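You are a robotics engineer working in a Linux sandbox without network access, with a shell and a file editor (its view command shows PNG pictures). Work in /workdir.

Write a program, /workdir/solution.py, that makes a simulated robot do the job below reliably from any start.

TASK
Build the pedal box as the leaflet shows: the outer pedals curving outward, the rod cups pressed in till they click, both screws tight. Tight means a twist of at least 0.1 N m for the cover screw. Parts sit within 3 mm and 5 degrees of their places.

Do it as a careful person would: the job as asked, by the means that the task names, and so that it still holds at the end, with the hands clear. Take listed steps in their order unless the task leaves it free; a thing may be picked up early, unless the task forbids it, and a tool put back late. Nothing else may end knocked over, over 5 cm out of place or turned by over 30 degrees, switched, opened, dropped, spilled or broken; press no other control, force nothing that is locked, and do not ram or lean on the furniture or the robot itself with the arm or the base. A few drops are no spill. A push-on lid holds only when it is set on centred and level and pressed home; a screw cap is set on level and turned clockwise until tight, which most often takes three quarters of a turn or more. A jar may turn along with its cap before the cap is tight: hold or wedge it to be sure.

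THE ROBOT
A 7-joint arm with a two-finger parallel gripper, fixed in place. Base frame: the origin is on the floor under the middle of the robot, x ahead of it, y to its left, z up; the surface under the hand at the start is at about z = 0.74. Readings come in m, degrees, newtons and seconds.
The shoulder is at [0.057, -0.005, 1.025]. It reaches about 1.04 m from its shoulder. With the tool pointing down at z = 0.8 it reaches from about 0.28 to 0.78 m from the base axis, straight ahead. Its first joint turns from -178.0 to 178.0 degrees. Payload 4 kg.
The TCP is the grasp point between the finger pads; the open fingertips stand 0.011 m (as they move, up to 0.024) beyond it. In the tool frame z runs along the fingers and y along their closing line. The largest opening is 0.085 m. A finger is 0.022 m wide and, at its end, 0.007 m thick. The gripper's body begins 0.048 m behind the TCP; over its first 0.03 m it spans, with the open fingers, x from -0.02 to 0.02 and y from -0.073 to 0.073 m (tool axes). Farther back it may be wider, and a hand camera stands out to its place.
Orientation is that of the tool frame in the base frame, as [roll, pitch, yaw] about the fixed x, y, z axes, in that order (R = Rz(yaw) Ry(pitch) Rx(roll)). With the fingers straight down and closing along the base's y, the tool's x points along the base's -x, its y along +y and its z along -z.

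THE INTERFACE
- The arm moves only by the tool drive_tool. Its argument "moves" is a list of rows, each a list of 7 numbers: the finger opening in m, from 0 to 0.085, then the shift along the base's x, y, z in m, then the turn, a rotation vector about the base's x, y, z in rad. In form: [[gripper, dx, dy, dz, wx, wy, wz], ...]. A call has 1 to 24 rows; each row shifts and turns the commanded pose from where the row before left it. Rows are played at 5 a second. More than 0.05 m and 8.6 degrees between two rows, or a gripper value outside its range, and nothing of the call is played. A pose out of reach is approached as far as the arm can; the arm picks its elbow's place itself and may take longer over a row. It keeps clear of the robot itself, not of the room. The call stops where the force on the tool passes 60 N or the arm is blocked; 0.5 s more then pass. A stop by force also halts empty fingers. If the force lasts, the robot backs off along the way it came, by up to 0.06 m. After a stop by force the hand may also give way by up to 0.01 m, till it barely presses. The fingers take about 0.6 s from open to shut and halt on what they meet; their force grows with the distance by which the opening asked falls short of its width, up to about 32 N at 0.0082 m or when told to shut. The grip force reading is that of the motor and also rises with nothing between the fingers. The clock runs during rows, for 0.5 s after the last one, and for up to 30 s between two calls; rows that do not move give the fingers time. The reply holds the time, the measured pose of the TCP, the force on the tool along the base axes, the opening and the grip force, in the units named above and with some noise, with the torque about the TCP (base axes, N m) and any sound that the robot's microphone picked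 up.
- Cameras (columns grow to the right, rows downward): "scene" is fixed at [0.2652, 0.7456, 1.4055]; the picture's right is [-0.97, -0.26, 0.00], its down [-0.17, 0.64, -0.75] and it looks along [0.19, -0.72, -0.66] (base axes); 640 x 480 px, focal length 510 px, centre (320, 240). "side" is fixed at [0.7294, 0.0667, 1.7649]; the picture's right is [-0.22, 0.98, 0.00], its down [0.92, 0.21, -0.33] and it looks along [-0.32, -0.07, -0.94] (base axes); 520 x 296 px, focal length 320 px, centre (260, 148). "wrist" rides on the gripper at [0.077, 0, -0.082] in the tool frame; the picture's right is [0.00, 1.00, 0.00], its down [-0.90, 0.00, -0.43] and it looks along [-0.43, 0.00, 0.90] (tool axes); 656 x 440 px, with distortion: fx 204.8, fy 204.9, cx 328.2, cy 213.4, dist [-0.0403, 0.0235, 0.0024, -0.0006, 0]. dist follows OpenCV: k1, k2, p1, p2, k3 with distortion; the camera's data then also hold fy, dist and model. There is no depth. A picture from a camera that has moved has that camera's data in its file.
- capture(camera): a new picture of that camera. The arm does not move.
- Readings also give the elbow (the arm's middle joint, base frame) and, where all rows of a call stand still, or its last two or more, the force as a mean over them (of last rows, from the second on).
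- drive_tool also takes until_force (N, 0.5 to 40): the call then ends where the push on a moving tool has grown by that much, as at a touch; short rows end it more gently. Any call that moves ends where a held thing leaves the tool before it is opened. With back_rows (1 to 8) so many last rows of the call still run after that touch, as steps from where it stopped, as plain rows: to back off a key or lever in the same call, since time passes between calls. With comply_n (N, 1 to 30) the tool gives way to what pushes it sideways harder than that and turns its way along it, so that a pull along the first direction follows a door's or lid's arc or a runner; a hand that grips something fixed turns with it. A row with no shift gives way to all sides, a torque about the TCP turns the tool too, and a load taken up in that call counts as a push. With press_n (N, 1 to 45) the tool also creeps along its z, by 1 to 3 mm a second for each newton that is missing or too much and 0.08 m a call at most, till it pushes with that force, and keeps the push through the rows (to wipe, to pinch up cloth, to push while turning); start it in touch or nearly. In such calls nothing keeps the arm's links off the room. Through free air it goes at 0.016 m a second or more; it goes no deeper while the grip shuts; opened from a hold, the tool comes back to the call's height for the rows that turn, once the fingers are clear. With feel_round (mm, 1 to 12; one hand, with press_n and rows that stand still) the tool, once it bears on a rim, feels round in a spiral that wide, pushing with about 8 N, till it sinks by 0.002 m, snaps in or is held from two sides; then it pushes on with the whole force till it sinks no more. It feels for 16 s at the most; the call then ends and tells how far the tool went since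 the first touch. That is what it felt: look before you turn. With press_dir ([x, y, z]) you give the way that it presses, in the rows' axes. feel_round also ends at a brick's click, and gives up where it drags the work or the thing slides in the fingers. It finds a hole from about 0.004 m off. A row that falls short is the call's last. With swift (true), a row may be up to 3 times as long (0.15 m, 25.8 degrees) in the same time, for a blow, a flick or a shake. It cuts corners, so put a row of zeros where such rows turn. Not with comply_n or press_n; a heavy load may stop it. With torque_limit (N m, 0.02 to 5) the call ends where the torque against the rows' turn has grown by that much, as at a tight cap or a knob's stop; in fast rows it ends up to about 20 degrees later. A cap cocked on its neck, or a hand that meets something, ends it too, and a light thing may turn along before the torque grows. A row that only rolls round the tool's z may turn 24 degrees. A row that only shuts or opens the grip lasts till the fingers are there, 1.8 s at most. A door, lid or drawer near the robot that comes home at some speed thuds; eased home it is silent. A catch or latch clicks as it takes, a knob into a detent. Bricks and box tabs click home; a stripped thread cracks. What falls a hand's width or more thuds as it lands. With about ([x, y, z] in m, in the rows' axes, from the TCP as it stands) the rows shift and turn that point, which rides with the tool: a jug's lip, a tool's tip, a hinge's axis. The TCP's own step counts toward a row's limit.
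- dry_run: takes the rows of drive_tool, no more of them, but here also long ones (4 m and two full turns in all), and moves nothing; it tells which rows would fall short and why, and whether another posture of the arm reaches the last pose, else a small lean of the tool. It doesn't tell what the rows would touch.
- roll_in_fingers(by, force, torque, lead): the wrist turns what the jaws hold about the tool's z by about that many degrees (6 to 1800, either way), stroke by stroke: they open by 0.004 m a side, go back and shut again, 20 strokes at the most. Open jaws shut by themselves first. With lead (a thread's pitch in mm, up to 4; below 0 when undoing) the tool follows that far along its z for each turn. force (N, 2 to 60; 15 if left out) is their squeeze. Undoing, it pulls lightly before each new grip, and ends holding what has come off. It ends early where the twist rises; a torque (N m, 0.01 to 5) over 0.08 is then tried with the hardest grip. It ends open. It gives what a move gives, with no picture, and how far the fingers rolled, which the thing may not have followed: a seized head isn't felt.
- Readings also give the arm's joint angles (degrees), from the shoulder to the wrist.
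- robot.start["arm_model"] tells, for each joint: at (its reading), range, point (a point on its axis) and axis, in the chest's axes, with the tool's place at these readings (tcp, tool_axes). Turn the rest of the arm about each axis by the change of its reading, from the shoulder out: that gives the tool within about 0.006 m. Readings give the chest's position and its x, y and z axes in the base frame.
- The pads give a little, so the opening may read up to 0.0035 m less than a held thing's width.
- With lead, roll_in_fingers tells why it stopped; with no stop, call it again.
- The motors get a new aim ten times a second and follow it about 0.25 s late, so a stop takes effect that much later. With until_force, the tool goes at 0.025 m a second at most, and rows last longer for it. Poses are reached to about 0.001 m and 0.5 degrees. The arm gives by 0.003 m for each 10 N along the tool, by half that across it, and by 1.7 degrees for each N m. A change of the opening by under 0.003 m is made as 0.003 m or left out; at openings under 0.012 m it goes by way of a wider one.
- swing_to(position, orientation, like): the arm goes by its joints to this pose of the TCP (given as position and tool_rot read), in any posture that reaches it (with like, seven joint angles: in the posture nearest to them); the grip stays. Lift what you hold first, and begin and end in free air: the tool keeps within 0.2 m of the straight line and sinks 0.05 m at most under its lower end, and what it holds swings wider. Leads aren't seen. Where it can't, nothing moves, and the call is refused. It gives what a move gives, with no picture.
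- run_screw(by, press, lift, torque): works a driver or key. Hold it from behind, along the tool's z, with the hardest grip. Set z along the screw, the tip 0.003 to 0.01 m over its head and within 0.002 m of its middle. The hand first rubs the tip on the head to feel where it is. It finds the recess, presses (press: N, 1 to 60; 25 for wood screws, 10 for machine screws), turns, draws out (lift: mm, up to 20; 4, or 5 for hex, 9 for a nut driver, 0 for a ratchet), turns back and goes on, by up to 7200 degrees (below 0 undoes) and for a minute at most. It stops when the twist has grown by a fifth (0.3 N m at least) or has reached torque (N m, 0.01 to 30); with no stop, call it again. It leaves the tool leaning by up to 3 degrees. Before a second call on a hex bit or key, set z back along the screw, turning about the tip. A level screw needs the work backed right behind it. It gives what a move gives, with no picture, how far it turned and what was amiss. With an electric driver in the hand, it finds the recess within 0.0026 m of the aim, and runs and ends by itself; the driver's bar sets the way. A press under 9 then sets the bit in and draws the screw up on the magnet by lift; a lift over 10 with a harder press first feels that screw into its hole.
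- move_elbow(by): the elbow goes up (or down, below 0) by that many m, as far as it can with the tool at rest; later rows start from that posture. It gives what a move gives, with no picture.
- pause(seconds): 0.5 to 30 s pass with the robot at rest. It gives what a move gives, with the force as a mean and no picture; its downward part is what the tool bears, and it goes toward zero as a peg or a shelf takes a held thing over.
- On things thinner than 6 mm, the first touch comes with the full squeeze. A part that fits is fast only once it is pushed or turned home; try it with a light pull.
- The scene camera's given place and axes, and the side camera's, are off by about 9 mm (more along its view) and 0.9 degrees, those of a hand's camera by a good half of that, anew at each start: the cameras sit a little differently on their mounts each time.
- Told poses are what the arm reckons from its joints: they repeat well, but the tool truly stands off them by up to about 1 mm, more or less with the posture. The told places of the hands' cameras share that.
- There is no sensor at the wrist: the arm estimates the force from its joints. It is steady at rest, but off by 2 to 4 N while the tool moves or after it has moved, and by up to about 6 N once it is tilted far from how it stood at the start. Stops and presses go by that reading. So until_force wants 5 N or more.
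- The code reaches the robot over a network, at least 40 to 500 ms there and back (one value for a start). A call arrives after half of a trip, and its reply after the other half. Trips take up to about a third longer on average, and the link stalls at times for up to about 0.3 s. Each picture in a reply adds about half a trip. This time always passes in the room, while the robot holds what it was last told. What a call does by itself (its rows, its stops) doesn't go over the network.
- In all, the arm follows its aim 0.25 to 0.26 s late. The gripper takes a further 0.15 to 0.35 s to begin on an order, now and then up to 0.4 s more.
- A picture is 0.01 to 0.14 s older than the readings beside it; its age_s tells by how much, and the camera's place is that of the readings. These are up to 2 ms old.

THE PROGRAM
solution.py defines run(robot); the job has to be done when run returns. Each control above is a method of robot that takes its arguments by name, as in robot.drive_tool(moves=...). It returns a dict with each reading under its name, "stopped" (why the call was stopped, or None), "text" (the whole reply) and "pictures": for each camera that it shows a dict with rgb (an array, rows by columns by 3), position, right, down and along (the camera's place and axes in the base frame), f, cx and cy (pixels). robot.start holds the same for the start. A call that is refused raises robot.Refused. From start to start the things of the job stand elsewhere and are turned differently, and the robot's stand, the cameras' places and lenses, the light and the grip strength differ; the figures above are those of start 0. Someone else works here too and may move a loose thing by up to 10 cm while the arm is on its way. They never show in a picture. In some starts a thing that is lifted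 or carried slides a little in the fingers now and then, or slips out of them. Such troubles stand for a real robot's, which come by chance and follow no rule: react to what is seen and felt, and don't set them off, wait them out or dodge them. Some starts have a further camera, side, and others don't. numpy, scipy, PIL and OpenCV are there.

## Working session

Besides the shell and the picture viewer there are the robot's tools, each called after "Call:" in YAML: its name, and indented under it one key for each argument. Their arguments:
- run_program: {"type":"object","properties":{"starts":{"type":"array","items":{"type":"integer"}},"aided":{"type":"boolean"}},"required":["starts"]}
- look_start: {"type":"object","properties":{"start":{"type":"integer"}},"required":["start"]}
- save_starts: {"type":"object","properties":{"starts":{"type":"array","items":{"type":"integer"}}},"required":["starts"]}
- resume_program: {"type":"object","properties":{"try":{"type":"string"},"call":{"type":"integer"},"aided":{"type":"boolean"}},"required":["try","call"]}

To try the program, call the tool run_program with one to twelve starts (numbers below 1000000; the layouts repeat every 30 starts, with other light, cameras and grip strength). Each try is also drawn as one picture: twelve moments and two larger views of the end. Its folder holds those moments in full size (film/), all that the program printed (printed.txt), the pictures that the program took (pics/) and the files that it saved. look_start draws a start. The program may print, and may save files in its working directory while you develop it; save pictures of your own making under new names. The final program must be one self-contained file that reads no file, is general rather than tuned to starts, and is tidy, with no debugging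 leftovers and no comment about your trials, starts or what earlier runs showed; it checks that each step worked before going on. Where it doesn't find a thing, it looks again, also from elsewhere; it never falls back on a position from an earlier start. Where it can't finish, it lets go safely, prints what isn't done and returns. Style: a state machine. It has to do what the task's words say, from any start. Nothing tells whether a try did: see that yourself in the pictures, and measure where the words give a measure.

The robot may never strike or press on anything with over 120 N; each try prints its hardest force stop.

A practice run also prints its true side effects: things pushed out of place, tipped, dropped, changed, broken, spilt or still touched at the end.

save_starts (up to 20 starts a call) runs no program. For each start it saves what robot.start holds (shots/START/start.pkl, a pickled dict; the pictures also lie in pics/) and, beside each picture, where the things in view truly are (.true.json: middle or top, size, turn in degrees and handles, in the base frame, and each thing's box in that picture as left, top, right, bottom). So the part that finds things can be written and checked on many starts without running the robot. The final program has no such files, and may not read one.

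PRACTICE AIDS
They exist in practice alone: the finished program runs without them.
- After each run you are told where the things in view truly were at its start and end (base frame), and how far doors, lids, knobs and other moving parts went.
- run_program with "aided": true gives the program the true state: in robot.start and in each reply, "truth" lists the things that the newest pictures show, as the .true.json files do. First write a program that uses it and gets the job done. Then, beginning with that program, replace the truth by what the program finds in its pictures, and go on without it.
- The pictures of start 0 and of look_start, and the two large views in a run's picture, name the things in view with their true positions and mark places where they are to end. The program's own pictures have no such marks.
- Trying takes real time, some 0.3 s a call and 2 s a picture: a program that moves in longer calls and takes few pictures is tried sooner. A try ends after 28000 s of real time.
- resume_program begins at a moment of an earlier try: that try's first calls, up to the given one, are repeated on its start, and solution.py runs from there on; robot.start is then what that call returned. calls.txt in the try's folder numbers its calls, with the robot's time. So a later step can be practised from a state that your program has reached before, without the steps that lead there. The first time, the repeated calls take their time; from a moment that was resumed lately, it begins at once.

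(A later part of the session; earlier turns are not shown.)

```bash
cd /workdir/dev && wc -l m*.py && grep -n "def run_down" -A75 m8_hand.py
```

```text
   158 m0_base.py
   124 m1_cam.py
   161 m2_shapes.py
   134 m3_fit.py
   244 m4_map.py
   316 m5_world.py
   302 m6_plan.py
   107 m7_arm.py
   414 m8_hand.py
   206 m9_job.py
    39 meas.py
    21 mk.py
     6 mkcal.py
    17 mktum.py
    18 mont.py
  2267 total
314:    def run_down(self, screw):
315-        """Roll a standing screw in between the fingertips, till its head is down on the cover."""
316-        arm, R = self.arm, hand_axes(heading(screw.middle) + 180)
317-        arm.set_grip(0.02)
318-        self.world.refit(screw.base, self.find_box(screw.T[:3, 3], R), SETTLED)
319-        station = pose(apply(screw.base.T, screw.seat[:3, 3]) + fingertip(0.02) * Z, R)
320-        self.hover(station)
321-        arm.settle(shifted(station, 0.012 * Z))
322-        cover = self.lower(station, 0.003)
323-        if abs(cover) > 0.003:
324-            raise self.doubt(screw, "the fingertips do not come down on the cover beside the screw")
325-        rolled = 0
326-        for _ in range(6):
327-            arm.settle(pose(station[:3, 3] + (cover + 0.001) * Z, hand_axes(heading(arm.T[:3, 1]) - 90)))
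328-            more, stopped = arm.roll(720)
329-            arm.set_grip(0.02)
330-            rolled += more
331-            if stopped and (rolled > 1400 or more < 90):
332-                break
333-        self.lift()
334-        screw.own = screw.seat
335-        self.check_seat(screw, 0.0018)
336-        screw.run_down = True
337-
338-    def tighten(self, screw):
339-        """Set the driver into a screw's recess, and turn it stroke by stroke till the twist rises."""
340-        load = self.load
341-        strokes, _ = Planner(self.world, self.arm, load.thing).strokes(screw.T[:3, 3], load.hold)
342-        for home, (R, joints, degrees) in itertools.product((0.001, 0.001, 0.0003, 0.004), strokes):
343-            screw.own, axes = screw.seat, R @ load.hold[:3, :3].T
344-            self.world.refit(screw.base, self.find_box(screw.T[:3, 3], axes), SETTLED)
345-            self.sight_tip(pose(screw.T[:3, 3], R), joints)
346-            self.gauge(pose(screw.T[:3, 3] + 0.011 * level(heading(axes[:, 1])), R), joints)
347-            view = self.look()
348-            self.world.refit(screw, [view.without(DRIVER.shape, view.tool @ load.hold)], CENTRED, without=[load.thing])
349-            self.arm.move(shifted(self.arm.T, 0.01 * Z))
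350-            entries = self.entries(pose(screw.T[:3, 3] + RECESS * Z, R), 1.2 * rot(Z, heading(axes[:, 0])), 0.007, home, 0.003)
351-            if next(entries, None) is not None:
352-                screw.tight = self.wrench(degrees)
353-                self.draw_out()
354-            if screw.tight:
355-                return self.lift()
356-        raise self.doubt(screw, "a screw does not come tight")
357-
358-    def sight_tip(self, T, joints):
359-        """Hold the driver as at T, but over the nearest bare piece of table, and see on which ray its tip lies."""
360-        world, load = self.world, self.load
361-        ray = T[:3, 3] - apply(T @ inv(load.hold), EYE)
362-        space = ndimage.distance_transform_edt(~(world.footprint(0, load.thing) | (world.clutter > 0) | world.beyond))
363-        tips = bench_grid(CELL, TABLE + CRUISE / 2)[::8, ::8][space[::8, ::8] * CELL > 0.06] + ray * CRUISE / 2 / ray[2]
364-        for tip in tips[np.argsort(np.linalg.norm(tips - T[:3, 3], axis=1))]:
365-            if self.arm.posture(tool := pose(tip, T[:3, :3]) @ inv(load.hold)):
366-                self.hover(tool, joints)
367-                view = self.look()
368-                return self.place_tip(apply(inv(view.tool), find_tip(view, view.tool @ load.hold)))
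369-
370-    def gauge(self, place, joints):
371-        """Touch a place on the cover with the driver's tip, to learn how far along its ray the tip is."""
372-        arm, load = self.arm, self.load
373-        tool, ray = place @ inv(load.hold), load.hold[:3, 3] - EYE
374-        self.hover(tool, joints)
375-        arm.settle(shifted(tool, 0.012 * Z))
376-        longer = self.lower(tool, 0.007)
377-        if abs(longer) > 0.006:
378-            raise Trouble("the screwdriver has shifted in the fingers")
379-        self.place_tip(load.hold[:3, 3] - ray * longer / (tool[2, :3] @ ray))
380-
381-    def place_tip(self, tip):
382-        """Take the driver's tip to be at a place in the tool's frame, with the handle still between the pads."""
383-        hold = self.load.hold
384-        shaft = unit(apply(hold, DRIVER.contacts.mean(axis=0)) - tip)
385-        self.load.hold = pose(tip, Rotation.from_rotvec(np.cross(hold[:3, 2], shaft)).as_matrix() @ hold[:3, :3])
386-
387-    def wrench(self, degrees):
388-        """Turn the driver by up to so many degrees. Where the twist stops it twice at the same angle, give it a last,
389-        harder turn; tells whether it came to that."""
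```

```bash
cd /workdir/dev && cat m7_arm.py
```

```text
# ---------------------------------------------------------------- moving the arm

class Arm:
    """The robot's moves and its latest readings."""

    def __init__(self, robot):
        self.robot, self.kinematics, self.camera = robot, Kinematics(robot.start), Camera()
        self.snaps, self.dropped = 0, False
        self.note(robot.start)
        self.grip = min(self.opening, 0.085)

    def note(self, reply):
        self.reply = reply
        self.snaps += "snap" in reply["text"]
        self.dropped |= "left the tool" in reply["text"]
        self.T = pose(reply["position"], Rotation.from_euler("xyz", reply["tool_rot"], degrees=True).as_matrix())
        self.joints, self.opening = np.array(reply["joint angles"]), reply["gripper_width"]

    def posture(self, *poses):
        return self.kinematics.best(self.joints, *poses)

    def look(self):
        self.note(self.robot.pause(seconds=0.5))
        return View(self.camera, self.robot.capture(camera="wrist")["pictures"]["wrist"], self.T, self.opening)

    def drive(self, steps, **options):
        """Play rows of shifts and turns; tells whether all of them were played."""
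        rows = [[self.grip, *map(float, step)] for step in steps]
        for k in range(0, len(rows), 24):
            self.note(self.robot.drive_tool(moves=rows[k:k + 24], **options))
            if self.reply["stopped"] or "out of reach" in self.reply["text"]:
                return False
        return True

    def move(self, T, step=0.025, **options):
        """Go straight to a pose; tells whether nothing stopped the tool."""
        way = np.r_[T[:3, 3] - self.T[:3, 3], turn_between(self.T, T)]
        count = math.ceil(max(np.linalg.norm(way[:3]) / step, np.linalg.norm(way[3:]) / 0.1, 1e-3))
        return self.drive([way / count] * count, **options)

    def settle(self, T):
        """Go carefully to a pose in free air, and trim what is left over."""
        for _ in range(3):
            way = np.linalg.norm(T[:3, 3] - self.T[:3, 3])
            if way < 0.0003 and np.linalg.norm(turn_between(self.T, T)) < 0.003:
                return
            if not (self.move(T, 0.005, until_force=9) if way > 0.002 else self.move(T)):
                raise Trouble(f"the hand was stopped short of its aim ({self.reply['stopped'] or 'out of reach'})")

        self.grip, self.dropped = opening, False
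        self.drive(np.zeros((2, 6)))

    def press(self, force):
        """Push straight down for a moment."""
        self.drive(np.zeros((8, 6)), press_n=force, press_dir=[0, 0, -1])

    def roll(self, degrees):
        """Roll what stands between the fingers clockwise; tells how far they rolled and whether that ended early."""
        self.note(self.robot.roll_in_fingers(by=degrees, force=15, torque=0.12, lead=0.3))
        return self.reply.get("fingers rolled", 0), bool(self.reply["stopped"])

    def twist(self, degrees, tip, torque):
        """Press down and turn clockwise about the upright through a point, for at most one call; tells how far, and
        whether the twist rose by `torque`."""
        self.press(12)
        before = self.T
        self.drive([[0, 0, 0, 0, 0, -math.radians(3)]] * min(24, math.ceil(degrees / 3)), about=(tip - self.T[:3, 3]).tolist(),
                   press_n=12, press_dir=[0, 0, -1], torque_limit=torque)
        return math.degrees(turn_between(self.T, before)[2]), "torque" in (self.reply["stopped"] or "")

    def swing(self, T, joints):
        angles = Rotation.from_matrix(T[:3, :3]).as_euler("xyz", degrees=True)
        try:
            self.note(self.robot.swing_to(position=T[:3, 3].tolist(), orientation=angles.tolist(), like=joints.tolist()))
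        except self.robot.Refused:
            self.move(T)
        if self.reply["stopped"] or np.linalg.norm(self.T[:3, 3] - T[:3, 3]) > 0.02:
            raise Trouble(f"the arm was stopped on its way ({self.reply['stopped'] or 'out of reach'})")

    def travel(self, T, joints, room, points):
        """Swing to a pose by the joints, raising the shoulder as far as it takes to keep `points` of the tool clear.
        Where that is not enough, begin and end higher up."""
        def route(lift, step):
            up = np.eye(7)[1] * lift
            corners = [self.joints, self.joints - up, joints - up, joints]
            return np.concatenate([np.linspace(a, b, math.ceil(np.abs(b - a).max() / step) + 1)[1:]
                                   for a, b in zip(corners, corners[1:])] + [[joints]])

        def shortfall(lift):
            _, _, places, axes = self.kinematics.forward(route(lift, 4))
            return max(room.rise(points @ R.T + place) for place, R in zip(places, axes))

        lift = next((lift for lift in (0, 4, 8, 14, 22, 32, 45) if shortfall(lift) < 0.009), None)
        if lift is None:
            higher = shifted(T, 0.04 * Z)
            posture = self.kinematics.best(joints, higher, pull=1 / 30)
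            if not posture or self.T[2, 3] > TABLE + 0.4 or not self.move(shifted(self.T, 0.04 * Z)):
                raise Trouble("the arm has no clear way")
            self.travel(higher, posture[1], room, points)
            return self.swing(T, joints)
        stations = route(lift, 50)[:-2]
        for q, place, R in zip(stations, *self.kinematics.forward(stations)[2:]):
            self.swing(pose(place, R), q)
        self.swing(T, joints)
```

```bash
cd /workdir/dev && sed -n 1,313p m8_hand.py
```

```text
# ---------------------------------------------------------------- handling things

LOOKOUTS = [(0.44, 0.46, 270, 0), (0.50, 0.30, 270, 25), (0.40, 0.12, 270, -10), (0.52, -0.05, 270, 0),
            (0.46, -0.2, 180, -10), (0.46, 0.03, 180, -10), (0.46, 0.26, 180, -10), (0.46, 0.48, 190, -10),
            (0.66, 0.46, 190, -20), (0.70, 0.24, 180, -20), (0.72, 0.02, 180, -20), (0.70, -0.2, 170, -20),
            (0.50, -0.14, 90, 30), (0.42, 0.1, 90, 0), (0.52, 0.32, 90, 0), (0.52, 0.08, 150, -45)]
EYE = np.array([0.077, 0, -0.082])
SIGHTS = np.array([rot(Y, ahead) @ rot(X, aside) @ Z for ahead in (-22, -8, 6) for aside in (-38, -20, 0, 20, 38)])
JUST_TAKEN = (0.002, 0.0003, 0.0007, 0.01, 0.04, 0.01)
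CARRIED = (0.001, 0.0003, 0.001, 0.01, 0.04, 0.01)
UPRIGHT = (0.0007, 0.0007, 0.003, 0.02, 0.02, 0)
SLOTTED = (0.002, 0.0003, 0.0002, 0, 0, 0.02)
CENTRED = (0.001, 0.001, 0, 0, 0, 0)
PROBES = [0 * X] + [0.0013 * level(a) for a in (0, 180, 90, 270)] + [0.0023 * level(a) for a in (45, 225, 135, 315, 0, 180, 90, 270)]
# Heights over a seat (m): where a part is sure to be clear of it, where it counts as in, and where it is let go.
ENTRIES = {FELT: (0.008, 0.002, 0), CUP: (0.012, 0.0065, 0), SCREW: (0.017, 0.005, 0.0105), COVER: (0.016, 0.0065, 0),
           **dict.fromkeys(PEDALS, (0.031, 0.008, 0))}
STANDING = 0.005
RECESS = 0.0025
TIGHT, TIGHTEST = 0.4, 0.85


def find_tip(view, T):
    """Where a view shows the black tip of the driver, which is about at T, before the bare table."""
    tip, steps = T[:3, 3], np.arange(-0.018, 0.0181, 0.00025)
    ray = unit(tip - view.eye)
    across = unit(np.cross(T[:3, 2], ray))
    along = np.cross(ray, across)
    patch = sample(view.tones, view.project(tip + steps[:, None, None] * along + steps[:, None] * across))[..., 1]
    darkest, table = (patch + (np.hypot(steps[:, None], steps) > 0.016)).argmin(), np.median(patch)
    labels, _ = ndimage.label(patch < (patch.flat[darkest] + table) / 2)
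    cells = np.argwhere(labels == labels.flat[darkest])
    if len(cells) < 100 or cells[:, 0].min() == 0 or patch.flat[darkest] > 0.8 * table:
        raise Trouble("the screwdriver's tip is not to be seen")
    end = cells[:, 0].min()
    return tip + (steps[end] - 0.0004) * along + steps[cells[cells[:, 0] < end + 16, 1]].mean() * across


class Hand:
    """Looks at things, takes them and sets them down, keeping the world up to date."""

    def __init__(self, arm, world):
        self.arm, self.world = arm, world
        self.load = None

    @property
    def room(self):
        return Room(self.world.scene(self.load and self.load.thing), self.world.clutter)

    @property
    def points(self):
        """The hand and its load, in the tool's frame."""
        points = hand_points(round(max(self.arm.opening, 0.01) * 1000))
        return np.r_[points, apply(self.load.hold, self.load.thing.shape.cloud(lambda _: 0.01))] if self.load else points

    def holds(self):
        """Tell whether there is a load; one that has left the fingers has to be found anew."""
        if self.load and (self.arm.dropped or self.arm.opening < self.load.reading[0]):
            self.world.things.remove(self.load.thing)
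            self.load = None
        return bool(self.load)

    def check_load(self):
        if (load := self.load) and not self.holds():
            raise Trouble(f"the {load.thing.kind.name} has slipped out of the fingers")

    def lift(self):
        top = self.room.above(self.arm.T, self.points)
        self.arm.move(top, 0.012)
        self.check_load()

    def hover(self, T, like=None):
        """Go to the place straight over T from which the hand travels freely, in a posture `like` the given angles."""
        room, points = self.room, self.points
        if room.rise(apply(self.arm.T, points)) > 0.002:
            self.lift()
        top = room.above(T, points)
        posture = self.arm.posture(top, T) if like is None else self.arm.kinematics.best(like, top, T, pull=1 / 30)
        if not posture:
            raise Trouble("a place is out of reach")
        self.arm.travel(top, posture[1], room, points)
        self.check_load()

    def look(self):
        view = self.arm.look()
        self.check_load()
        return view

    def stands(self, place, R):
        """Triples of a line of sight, a pose with the axes R and a worth, for close views of a place past hand and load."""
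        room, points, stands = self.room, self.points, []
        hidden = np.isfinite(trace([(self.load.thing.shape, self.load.hold)] if self.load else [], EYE, SIGHTS)[0])
        for ray in SIGHTS[~hidden] @ R.T:
            for distance in np.arange(0.11, 0.4, 0.015) if ray[2] < -0.55 else ():
                T = pose(place - distance * ray - R @ EYE, R)
                if room.rise(apply(T, points)) <= 0:
                    if posture := self.arm.posture(T):
                        covered = room.gaps(place - np.outer(np.arange(0.022, 0.1, 0.004), ray))[:, 0].min() < 0
                        stands.append((ray, T, (0.3 if covered else 1) * ray[2] ** 2 / distance / (2 + posture[0])))
                    break
        return stands

    def look_round(self, place, R, count):
        """Close views of a place from different sides, with the tool's axes R where those give a choice."""
        stands = []
        for axes in (R, *(hand_axes(heading(place) + yaw) for yaw in (180, 90, 270))):
            stands += self.stands(place, axes) if len(stands) < 3 else []
        chosen = []
        while stands and len(chosen) < count:
            chosen.append(max(stands, key=lambda stand: stand[2] * min([0.6] + [np.linalg.norm(stand[0] - other[0]) for other in chosen])))
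        views = []
        for _, T, _ in chosen:
            self.hover(T)
            views.append(self.look())
        if not views:
            raise Trouble("a place cannot be looked at")
        return views

    def survey(self, shift):
        """Views of the whole bench, the first from where the hand is."""
        views = [self.look()] if self.world.things else []
        room, points = Room(self.world.scene(), np.maximum(self.world.clutter, 0.1)), hand_points(85)
        self.arm.move(room.above(self.arm.T, points))
        self.arm.set_grip(0.085)
        for x, y, yaw, lean in LOOKOUTS:
            R = hand_axes(yaw, lean)
            T = room.above(pose((x, y, 1.02) + shift - R @ EYE, R), points)
            if posture := self.arm.posture(T):
                self.arm.travel(T, posture[1], room, points)
                views.append(self.look())
        return views

    def inspect(self, thing, R):
        """Look closely at a loose thing and at the large parts round it."""
        views = self.look_round(thing.middle, R, 3)
        for other in self.world.around(thing, 25, BOX, COVER, *PEDALS):
            self.world.refit(other, views, other.slack)
        if not self.world.confirm(thing, views):
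            self.world.letdowns.append(thing.middle)
            raise Trouble(f"the {thing.kind.name} is not where it was seen")

    def tip_over(self, screw):
        """Lay a standing screw down with a nudge of the fingertips; tells whether there was a way."""
        self.inspect(screw, hand_axes(heading(screw.middle) + 180))
        planner, place = Planner(self.world, self.arm, screw), screw.middle + (0.004 + fingertip(0)) * Z
        ways = [[pose(place + step * level(yaw), hand_axes(yaw)) for step in (-0.019, 0.004, 0.02)] for yaw in range(0, 360, 30)]
        prices = [sum(planner.strain(T, 0) for T in way) for way in ways]
        if min(prices) == math.inf:
            return False
        start, end, _ = ways[np.argmin(prices)]
        self.arm.set_grip(0)
        self.hover(start)
        self.arm.settle(start)
        self.arm.settle(end)
        self.lift()
        return True

    def drag(self, thing):
        """Slide a thing toward free room; tells whether there was a way."""
        way = Planner(self.world, self.arm, thing).dragging()
        if way:
            self.inspect(thing, way[0][:3, :3])
            way = Planner(self.world, self.arm, thing).dragging()
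        if way:
            start, end = way
            self.arm.set_grip(0)
            self.hover(start)
            self.arm.settle(shifted(start, 0.008 * Z))
            self.lower(start, 0.004)
            self.arm.move(shifted(self.arm.T, end[:3, 3] - start[:3, 3]), 0.003, press_n=8, press_dir=[0, 0, -1])
            self.arm.move(shifted(self.arm.T, 0.012 * Z), 0.002)
            self.lift()
        return bool(way)

    def take(self, move):
        """Look closely at a thing, grip it and lift it; unless it turns out to lie so that the move will not do."""
        arm, world, thing = self.arm, self.world, move.thing
        world.grasps.append(move.grasp)
        self.inspect(thing, move.grasp[:3, :3])
        planned, move = move, Planner(world, arm, thing).best(thing.T, move.goals)
        if not move or move.taking > planned.taking + 10:
            return False
        arm.set_grip(move.opening)
        self.hover(move.grasp)
        arm.settle(move.grasp)
        arm.set_grip(0)
        if not move.reading[0] < arm.opening < move.reading[1]:
            arm.set_grip(move.opening)
            raise Trouble(f"the fingers did not close on the {thing.kind.name}")
        self.load = move
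        world.homes.setdefault(thing.kind, move.grip.held)
        self.lift()
        self.study_load(self.look(), JUST_TAKEN)
        return True

    def study_load(self, view, slack):
        """Correct how the load sits in the fingers; a large change has to explain the picture clearly better."""
        load, side = self.load, unit(view.tool[:3, 1] * (1, 1, 0))
        thing, axes = load.thing, np.array([np.cross(side, Z), side, Z]).T
        thing.T = view.tool @ load.hold
        others = self.world.scene(thing)
        before = fit([view], thing.shape, thing.T, np.zeros(6), others, reaches=(2,))[1] or 0
        T, support = fit([view], thing.shape, thing.T, slack, others, axes)
        change = np.linalg.norm(apply(T, thing.shape.middle) - thing.middle)
        if (support or 0) > max(0.35, before + 0.2 * (change > 0.0012)):
            thing.T, load.hold = T, inv(view.tool) @ T

    def let_go(self):
        load, self.load = self.load, None
        load.thing.T = self.arm.T @ load.hold
        self.arm.set_grip(load.grip.width + RELEASE)
        self.lift()

    def lower(self, tool, beyond):
        """Go down to a pose, or at most `beyond` it, till two touches agree; gives how high over it the tool ended."""
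        heights = [math.inf]
        while len(heights) < 6:
            free = self.arm.move(shifted(tool, -beyond * Z), 0.002, until_force=6)
            self.check_load()
            heights.append(self.arm.T[2, 3] - tool[2, 3])
            if free or heights[-1] < 0.001 or heights[-2] - heights[-1] < 0.0007:
                break
        return heights[-1]

    def put_down(self, goal):
        """Lay the load on the table."""
        load = self.load
        self.hover(goal @ inv(load.hold))
        self.study_load(self.look(), CARRIED)
        tool = goal @ inv(load.hold)
        self.arm.settle(shifted(tool, 0.006 * Z))
        self.lower(tool, 0.002)
        self.let_go()
        load.thing.T = goal
        if goal is not load.grip.held:
            load.thing.perch = 0

    def put_back(self):
        """Return the load to where it was taken from."""
        self.lift()
        self.put_down(self.load.grip.held)

    def find_box(self, place, R):
        """Look at a place on the box, and correct the box's pose and the load's."""
        load = self.load
        for axes in (R, hand_axes(heading(place) + 180)):
            views = self.look_round(place, axes, 2)
            if load:
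                self.study_load(views[-1], CARRIED)
                views = [view.without(load.thing.shape, view.tool @ load.hold) for view in views]
            if self.world.refit(self.world.one(BOX), views, without=[load.thing] if load else []):
                return views
        raise Trouble("the box is not where it was seen")

    def entries(self, aim, spread, clear, home, beyond):
        """Lower the load from `clear` over a pose, and over places that the matrix `spread` lays round it; yields the
        tool's pose for each place at which it comes down to within `home`."""
        arm = self.arm
        for probe in PROBES:
            tool = shifted(aim @ inv(self.load.hold), spread @ probe)
            arm.settle(shifted(tool, clear * Z))
            height = self.lower(tool, beyond)
            if height < home:
                yield tool
            clear = max(clear, height + 0.004)
            arm.move(shifted(arm.T, (tool[2, 3] + clear - arm.T[2, 3]) * Z))

    def put_in(self, base, seat, planned):
        """Set the load into a seat; `planned` is the pose of the base for which its goal was chosen."""
        load, thing = self.load, self.load.thing
        clear, home, _ = ENTRIES[thing.kind]
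        goal = inv(planned) @ load.goal
        views = self.find_box((base.T @ seat)[:3, 3], (base.T @ goal @ inv(load.hold))[:3, :3])
        if base.base:
            base.own = base.seat if thing.kind is CUP else base.own
            self.world.refit(base, views, SLOTTED if thing.kind is CUP else SETTLED, without=[thing])
        self.hover(base.T @ goal @ inv(load.hold))
        self.study_load(self.look(), CARRIED)
        entries = self.entries(base.T @ goal, base.T[:3, :3], clear, home, 0.003 * (thing.kind is not SCREW))
        if not any(thing.kind is not CUP or self.click(tool) for tool in entries):
            raise Trouble(f"the {thing.kind.name} does not go into its seat")
        self.let_go()
        thing.build_in(base, seat, base.T @ pose(seat[:3, 3] + STANDING * (thing.kind is SCREW) * Z, goal[:3, :3]))
        self.check_seat(base if thing.kind is CUP else thing, 0.003)

    def click(self, tool):
        """Press the load down, harder each time as long as it sinks in, till it is heard to snap."""
        snaps = self.arm.snaps
        self.arm.press(10)
        for force in (18, 22, 26):
            self.arm.press(force)
            if self.arm.snaps > snaps or self.arm.T[2, 3] > tool[2, 3] + 0.003:
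                break
        return self.arm.snaps > snaps

    def check_seat(self, thing, within):
        """Look whether a part that was built in is where it is meant to be."""
        world, meant, screw = self.world, thing.own, thing.kind is SCREW
        for count, axes in ((2, self.arm.T[:3, :3]), (4, hand_axes(heading(thing.middle) + 180))):
            views = self.look_round(thing.middle, axes, count)
            world.refit(world.one(BOX), views, without=[thing])
            if (not (screw and world.toppled(thing, views)) and world.refit(thing, views, UPRIGHT if screw else SETTLED, 0.3)
                    and np.linalg.norm(thing.own[:3, 3] - meant[:3, 3]) < within):
                return
            thing.own = meant
        raise self.doubt(thing, f"the {thing.kind.name} does not sit in its seat")

    def doubt(self, thing, words):
        self.world.doubt(thing)
        return Trouble(words)
```

```bash
cd /workdir/dev && sed -n 387,414p m8_hand.py && cat m9_job.py && cat m0_base.py
```

```text
    def wrench(self, degrees):
        """Turn the driver by up to so many degrees. Where the twist stops it twice at the same angle, give it a last,
        harder turn; tells whether it came to that."""
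        was_stopped = False
        while degrees > 6 or was_stopped and degrees > -6:
            turned, stopped = self.arm.twist(max(degrees, 15), self.tip, TIGHT)
            self.check_load()
            if stopped and was_stopped and turned < 12:
                self.arm.twist(15, self.tip, TIGHTEST)
                return True
            if stopped:
                self.slacken()
            was_stopped, degrees = stopped, degrees - max(turned, 3)
        return False

    @property
    def tip(self):
        return (self.arm.T @ self.load.hold)[:3, 3]

    def slacken(self):
        """Take the twist off the driver."""
        self.arm.move(pose(self.tip, rot(Z, 3)) @ pose(-self.tip) @ self.arm.T)

    def draw_out(self):
        for _ in range(4):
            self.slacken()
            if self.arm.move(shifted(self.arm.T, 0.012 * Z), 0.002, until_force=8):
                return


# ---------------------------------------------------------------- the job as a state machine

PATIENCE = 60
FEET_MARGINS = {CUP: 0.028, SCREW: 0.028, **dict.fromkeys((COVER, *PEDALS), 0.006)}


def cheapest(moves):
    return min(filter(None, moves), key=lambda move: move.cost, default=None)


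class Job:
    """Each state does one step and gives the next state. Any trouble leads to `recover`."""

    def __init__(self, robot):
        self.arm, self.world = Arm(robot), World()
        self.hand = Hand(self.arm, self.world)
        self.effort, self.surveys, self.cleared, self.stuck = 0, 0, 0, []

    def run(self):
        """Go from state to state, till the job is done or too many of them in a row have brought it no further."""
        state, furthest = self.survey, 0
        while state:
            try:
                state = state()
            except Exception as trouble:
                print(f"{state.__name__}: {trouble}")
                state = self.recover
            done = sum(bool(thing.base) + thing.run_down + thing.tight for thing in self.world.things)
            furthest, self.effort = max(furthest, done), 0 if done > furthest else self.effort + 1
            if state and self.effort > PATIENCE:
                state = self.give_up

    def steps(self):
        """The states for the steps that are not done, in the leaflet's order, each with what it leaves to do."""
        world, screws = self.world, [screw for screw in self.world.all(SCREW) if screw.base]

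        def open_seats(*kinds):
            return sum(COUNTS[kind] for kind in kinds) - len(world.all(*kinds)) + len(world.loose(*kinds))

        steps = [(self.fit_felt, open_seats(FELT), "felts to fit"), (self.fit_pedal, open_seats(*PEDALS), "pedals to fit"),
                 (self.fit_cup, open_seats(CUP), "rod cups to press in"), (self.fit_cover, open_seats(COVER), "cover to put on"),
                 (self.run_down, sum(not screw.run_down for screw in screws), "screws to run down"),
                 (self.fit_screw, open_seats(SCREW), "screws to set in"),
                 (self.tighten, sum(not screw.tight for screw in screws), "screws to tighten"),
                 (self.return_driver, int(self.driver_is_away()), "screwdriver to put back")]
        return [(state, f"{count} {words}") for state, count, words in steps if count]

    def driver_is_away(self):
        home = self.world.homes.get(DRIVER)
        return home is not None and (bool(self.hand.load) or not any(
            np.linalg.norm(driver.middle - apply(home, DRIVER.shape.middle)) < 0.025 and driver.T[:3, 2] @ home[:3, 2] > 0.96
            for driver in self.world.all(DRIVER)))

    def next_step(self):
        steps = self.steps()
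        return steps[0][0] if steps else self.finish

    def survey(self):
        """Find everything; where something is missing, look once more from other places before going on."""
        for _ in range(2):
            self.world.take_stock(self.hand.survey(0.025 * bool(self.surveys) * level(137 * self.surveys)))
            self.surveys += 1
            if not self.world.missing():
                break
        return self.next_step

    def recover(self):
        if self.hand.holds():
            self.hand.put_back()
        self.hand.lift()
        return self.survey

    def give_up(self):
        """Set down what is held, or at least let go of it, and tell what is left to do."""
        for action in (self.hand.put_back, self.hand.let_go):
                if self.hand.holds():
                    action()
            self.hand.lift()
        print("Not done: " + ", ".join(words for _, words in self.steps()))

    def finish(self):
        print("The pedal box is built.")

    def fit_felt(self):
        box = self.world.one(BOX)
        seat = next(seat for seat in FELT_SEATS if not self.world.seated(box, seat))
        return self.supply({felt: (box, seat) for felt in self.world.loose(FELT)})

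    def fit_pedal(self):
        """First clear the place of the feet and what lies on the pedals."""
        world, box = self.world, self.world.one(BOX)
        pedals = world.loose(*PEDALS)
        in_way = [thing for kind, margin in FEET_MARGINS.items() for thing in world.within(feet_zone(box, margin), kind)]
        riding = [cup for cup in world.loose(CUP) if world.around(cup, 1, *PEDALS)
                  and (cup.middle[2] > TABLE + 0.0115 or 0.3 < abs(cup.T[2, 2]) < 0.9)]
        if move := self.parking([thing for thing in in_way + riding if thing not in pedals]):
            return self.park(move)
        if len(in_way) == 1 and in_way[0] in pedals:
            pedals = in_way
        elif in_way:
            return self.park(self.parking(in_way), in_way)
        return self.supply({pedal: (box, PEDAL_SEATS[PEDALS.index(pedal.kind)]) for pedal in pedals})

    def fit_cup(self):
        pedal = next(pedal for pedal in self.world.all(*PEDALS) if not self.world.seated(pedal, CUP_SEAT))
        return self.supply({cup: (pedal, CUP_SEAT) for cup in self.world.loose(CUP)})

    def fit_cover(self):
        return self.supply({self.world.one(COVER): (self.world.one(BOX), COVER_SEAT)})

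    def fit_screw(self):
        cover = self.world.one(COVER)
        seat = next(seat for seat in SCREW_SEATS if not self.world.seated(cover, seat))
        return self.supply({screw: (cover, seat) for screw in self.world.loose(SCREW)})

    def run_down(self):
        self.hand.run_down(next(screw for screw in self.world.all(SCREW) if screw.base and not screw.run_down))
        return self.next_step

    def tighten(self):
        screw, driver = next(screw for screw in self.world.all(SCREW) if not screw.tight), self.world.one(DRIVER)
        if self.hand.load:
            self.hand.tighten(screw)
            return self.next_step
        move = not driver.perch and Planner(self.world, self.arm, driver).best(driver.T, seat_goals(DRIVER, screw.T))
        if not move or move.cost > 20 and self.effort < PATIENCE / 3:
            detour = self.parking([driver])
            if not move or detour and detour.cost < move.cost - 6:
                return self.park(detour, [driver])
        self.hand.take(move)
        return self.next_step

    def return_driver(self):
        driver, load = self.world.one(DRIVER), self.hand.load
        planner, goals = Planner(self.world, self.arm, driver), lying_goals(self.world.homes[DRIVER])
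        if not load:
            return self.park(planner.best(driver.T, goals), [driver])
        _, goal = planner.end(load.hold, DRIVER.width, goals)
        self.hand.put_down(load.grip.held if goal is None else goal)
        return self.next_step

    def supply(self, seats):
        """Set one of some things into its seat, given as its base and its pose on that, or else bring one to a place
        from which that can be done. What has fallen onto other things is cleared away first."""
        def seating(thing, T):
            base, seat = seats[thing]
            goals = seat_goals(thing.kind, shifted(base.T @ seat, ENTRIES[thing.kind][2] * Z))
            return Planner(self.world, self.arm, thing).best(T, goals)

        fallen = [thing for thing in self.world.loose(*PARTS) if thing.perch]
        if detour := self.parking(fallen):
            return self.park(detour)
        if not seats:
            raise Trouble("not seen: " + ", ".join(self.world.missing()))
        move = cheapest(seating(thing, thing.T) for thing in seats)
        if fallen and not (move and move.thing in fallen):
            return self.park(None, fallen)
        if not move:
            return self.park(self.parking(seats), list(seats))
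        if move.taking > 7 and self.effort < PATIENCE / 3 and (detour := self.parking(seats)):
            onward = seating(detour.thing, detour.goal)
            if onward and detour.taking < move.taking - 4 and onward.cost < move.cost - 3:
                return self.park(detour)
        self.build_in(move, *seats[move.thing])
        return self.next_step

    def parking(self, things):
        """The cheapest Move of one of the things to a free place."""
        return cheapest(Planner(self.world, self.arm, thing).parking() for thing in things)

    def park(self, move, things=()):
        """Carry a move out. Without one, the `things` are stuck."""
        if not move:
            self.stuck = things
            return self.free
        if self.hand.take(move):
            self.hand.put_down(self.hand.load.goal)
        return self.next_step

    def free(self):
        """Clear away what lies beside the stuck things, as long as that may help."""
        beside = dict.fromkeys(other for thing in self.stuck for other in self.world.around(thing, 20, *PARTS))
        move = self.cleared < 4 and self.parking(beside)
        self.cleared = self.cleared + 1 if move else 0
        return self.park(move) if move else self.nudge

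    def nudge(self):
        """Tip over or slide away one of the stuck things."""
        standing = [thing for thing in self.stuck if thing.kind is SCREW and thing.T[2, 2] < -0.9]
        if not (any(map(self.hand.tip_over, standing)) or any(map(self.hand.drag, self.stuck))):
            self.world.letdowns += [thing.middle for thing in self.stuck]
            raise Trouble("no way to grip the next part was found")
        return self.survey

    def build_in(self, move, base, seat):
        planned = base.T
        if self.hand.take(move):
            self.hand.put_in(base, seat, planned)


def run(robot):
    Job(robot).run()
import contextlib
import copy
import itertools
import math
from dataclasses import dataclass
from functools import cached_property, lru_cache

import cv2
import numpy as np
from scipy import ndimage, optimize
from scipy.spatial import ConvexHull
from scipy.spatial.transform import Rotation

TABLE = 0.74
BENCH = ((0.24, 0.94), (-0.44, 0.68))
X, Y, Z = np.eye(3)


class Trouble(Exception):
    """A step did not come out as it should."""


# ---------------------------------------------------------------- geometry

def unit(v):
    v = np.asarray(v, float)
    return v / np.linalg.norm(v, axis=-1, keepdims=True)


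def rot(axis, degrees):
    return Rotation.from_rotvec(unit(axis) * math.radians(degrees)).as_matrix()


def pose(p=(0, 0, 0), R=np.eye(3)):
    T = np.eye(4)
    T[:3, :3], T[:3, 3] = R, p
    return T


def flat_pose(x, y, yaw, z=TABLE):
    return pose((x, y, z), rot(Z, yaw))


def inv(T):
    return pose(-T[:3, :3].T @ T[:3, 3], T[:3, :3].T)


def apply(T, points):
    return np.asarray(points, float) @ T[:3, :3].T + T[:3, 3]


def shifted(T, by):
    return pose(T[:3, 3] + by, T[:3, :3])


def twist_pose(v):
    """Pose from a shift (first three numbers) and a rotation vector."""
    return pose(v[:3], Rotation.from_rotvec(v[3:]).as_matrix())


def turn_between(A, B):
    """Rotation vector, in base axes, that turns the axes of A into those of B."""
    return Rotation.from_matrix(B[:3, :3] @ A[:3, :3].T).as_rotvec()


def heading(v):
    return math.degrees(math.atan2(v[1], v[0]))


def level(degrees):
    return np.array([math.cos(math.radians(degrees)), math.sin(math.radians(degrees)), 0.0])


def axis_pose(p, yaw, pitch):
    """Pose whose z points along `yaw`, raised by `pitch` from level, and whose y is level."""
    return pose(p, rot(Z, yaw) @ rot(Y, 90 - pitch))


def hand_axes(yaw, lean=0.0):
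    """Tool axes that point down, with the camera behind the hand as seen along `yaw`.
    A positive lean swings the fingertips ahead, which lowers the camera."""
    return rot(Z, yaw) @ rot(Y, -lean) @ np.diag([-1.0, 1.0, -1.0])


# ---------------------------------------------------------------- arm kinematics

class Kinematics:
    """The arm as shoulder, elbow and wrist; good enough to choose among postures."""

    def __init__(self, start):
        model = start["arm_model"]
        points = np.array(model["point"] + [model["tcp"]]) + start["chest position"]
        self.limits = np.array(model["range"], float)
        self.shoulder = np.array([points[0, 0], points[0, 1], points[1, 2]])
        self.upper = np.linalg.norm(points[3] - points[1])
        self.fore = np.linalg.norm(points[5] - points[3])
        self.hand = np.linalg.norm(points[7] - points[5])

    @staticmethod
    def _turns(axis, angles):
        c, s = np.cos(angles), np.sin(angles)
        i, j = (0, 1) if axis == "z" else (2, 0)
        R = np.tile(np.eye(3), (len(angles), 1, 1))
        R[:, i, i], R[:, i, j], R[:, j, i], R[:, j, j] = c, -s, s, c
        return R

    def forward(self, q):
        """Elbows, wrists, TCPs and tool axes for rows of joint angles."""
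        q = np.radians(np.atleast_2d(q))
        R = self._turns("z", q[:, 0]) @ self._turns("y", q[:, 1])
        elbow = self.shoulder + self.upper * R[:, :, 2]
        R = R @ self._turns("z", -q[:, 2]) @ self._turns("y", q[:, 3])
        wrist = elbow + self.fore * R[:, :, 2]
        R = R @ self._turns("z", -q[:, 4]) @ self._turns("y", q[:, 5]) @ self._turns("z", -q[:, 6])
        return elbow, wrist, wrist + self.hand * R[:, :, 2], R * [-1, -1, 1]

    def postures(self, T, swivel=np.radians(np.arange(-70, 71, 10))):
        """Joint angles that reach T, a row for each swivel of the elbow away from straight up. The wrist always bends
        the same way, so that no move between two postures has to stretch it."""
        wrist = T[:3, 3] - self.hand * T[:3, 2]
        span = np.linalg.norm(wrist - self.shoulder)
        a, b = self.upper, self.fore
        if not abs(a - b) < span < a + b:
            return None
        along = (wrist - self.shoulder) / span
        up = unit(Z - along * along[2])
        side = np.cross(along, up)
        cos = (a * a + span * span - b * b) / (2 * a * span)
        u = cos * along + math.sqrt(1 - cos * cos) * (np.outer(np.cos(swivel), up) + np.outer(np.sin(swivel), side))
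        q = np.zeros((len(swivel), 7))
        q[:, 0], q[:, 1] = np.arctan2(u[:, 1], u[:, 0]), np.arccos(u[:, 2])
        R = self._turns("z", q[:, 0]) @ self._turns("y", q[:, 1])
        f = np.einsum("nji,nj->ni", R, (along * span - a * u) / b)
        q[:, 2], q[:, 3] = -np.arctan2(f[:, 1], f[:, 0]), np.arccos(f[:, 2].clip(-1, 1))
        R = R @ self._turns("z", -q[:, 2]) @ self._turns("y", q[:, 3])
        M = R.transpose(0, 2, 1) @ (T[:3, :3] * [-1, -1, 1])
        q[:, 4] = -np.arctan2(M[:, 1, 2], M[:, 0, 2])
        q[:, 5] = np.arccos(M[:, 2, 2].clip(-1, 1))
        q[:, 6] = -np.arctan2(M[:, 2, 1], -M[:, 2, 0])
        return np.degrees(q)

    def spare(self, q):
        """How many degrees postures are away from the joints' ends and from a straight elbow or wrist."""
        ends = np.minimum(q - self.limits[:, 0], self.limits[:, 1] - q).min(axis=-1)
        return np.min([ends, q[..., 3] - 12, q[..., 5] - 8], axis=0)

    def best(self, near, *poses, pull=1 / 400):
        """The least strained posture that serves all the poses, not too far from the angles `near`:
        (cost, angles at the first pose), or None."""
        rows = [self.postures(T) for T in poses]
        if any(q is None for q in rows):
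            return None
        q = np.array(rows)
        spare = self.spare(q).min(axis=0) * (np.abs(q - q[0]).max(axis=(0, 2)) < 100)
        swivel = np.linspace(-1, 1, q.shape[1])
        cost = 1.5 * swivel ** 2 + 2 * (np.maximum(0, 25 - spare) / 20) ** 2 + np.abs(q[0] - near).max(axis=1) * pull
        k = np.argmin(np.where(spare > 4, cost, np.inf))
        return (float(cost[k]), q[0, k]) if spare[k] > 4 else None
```

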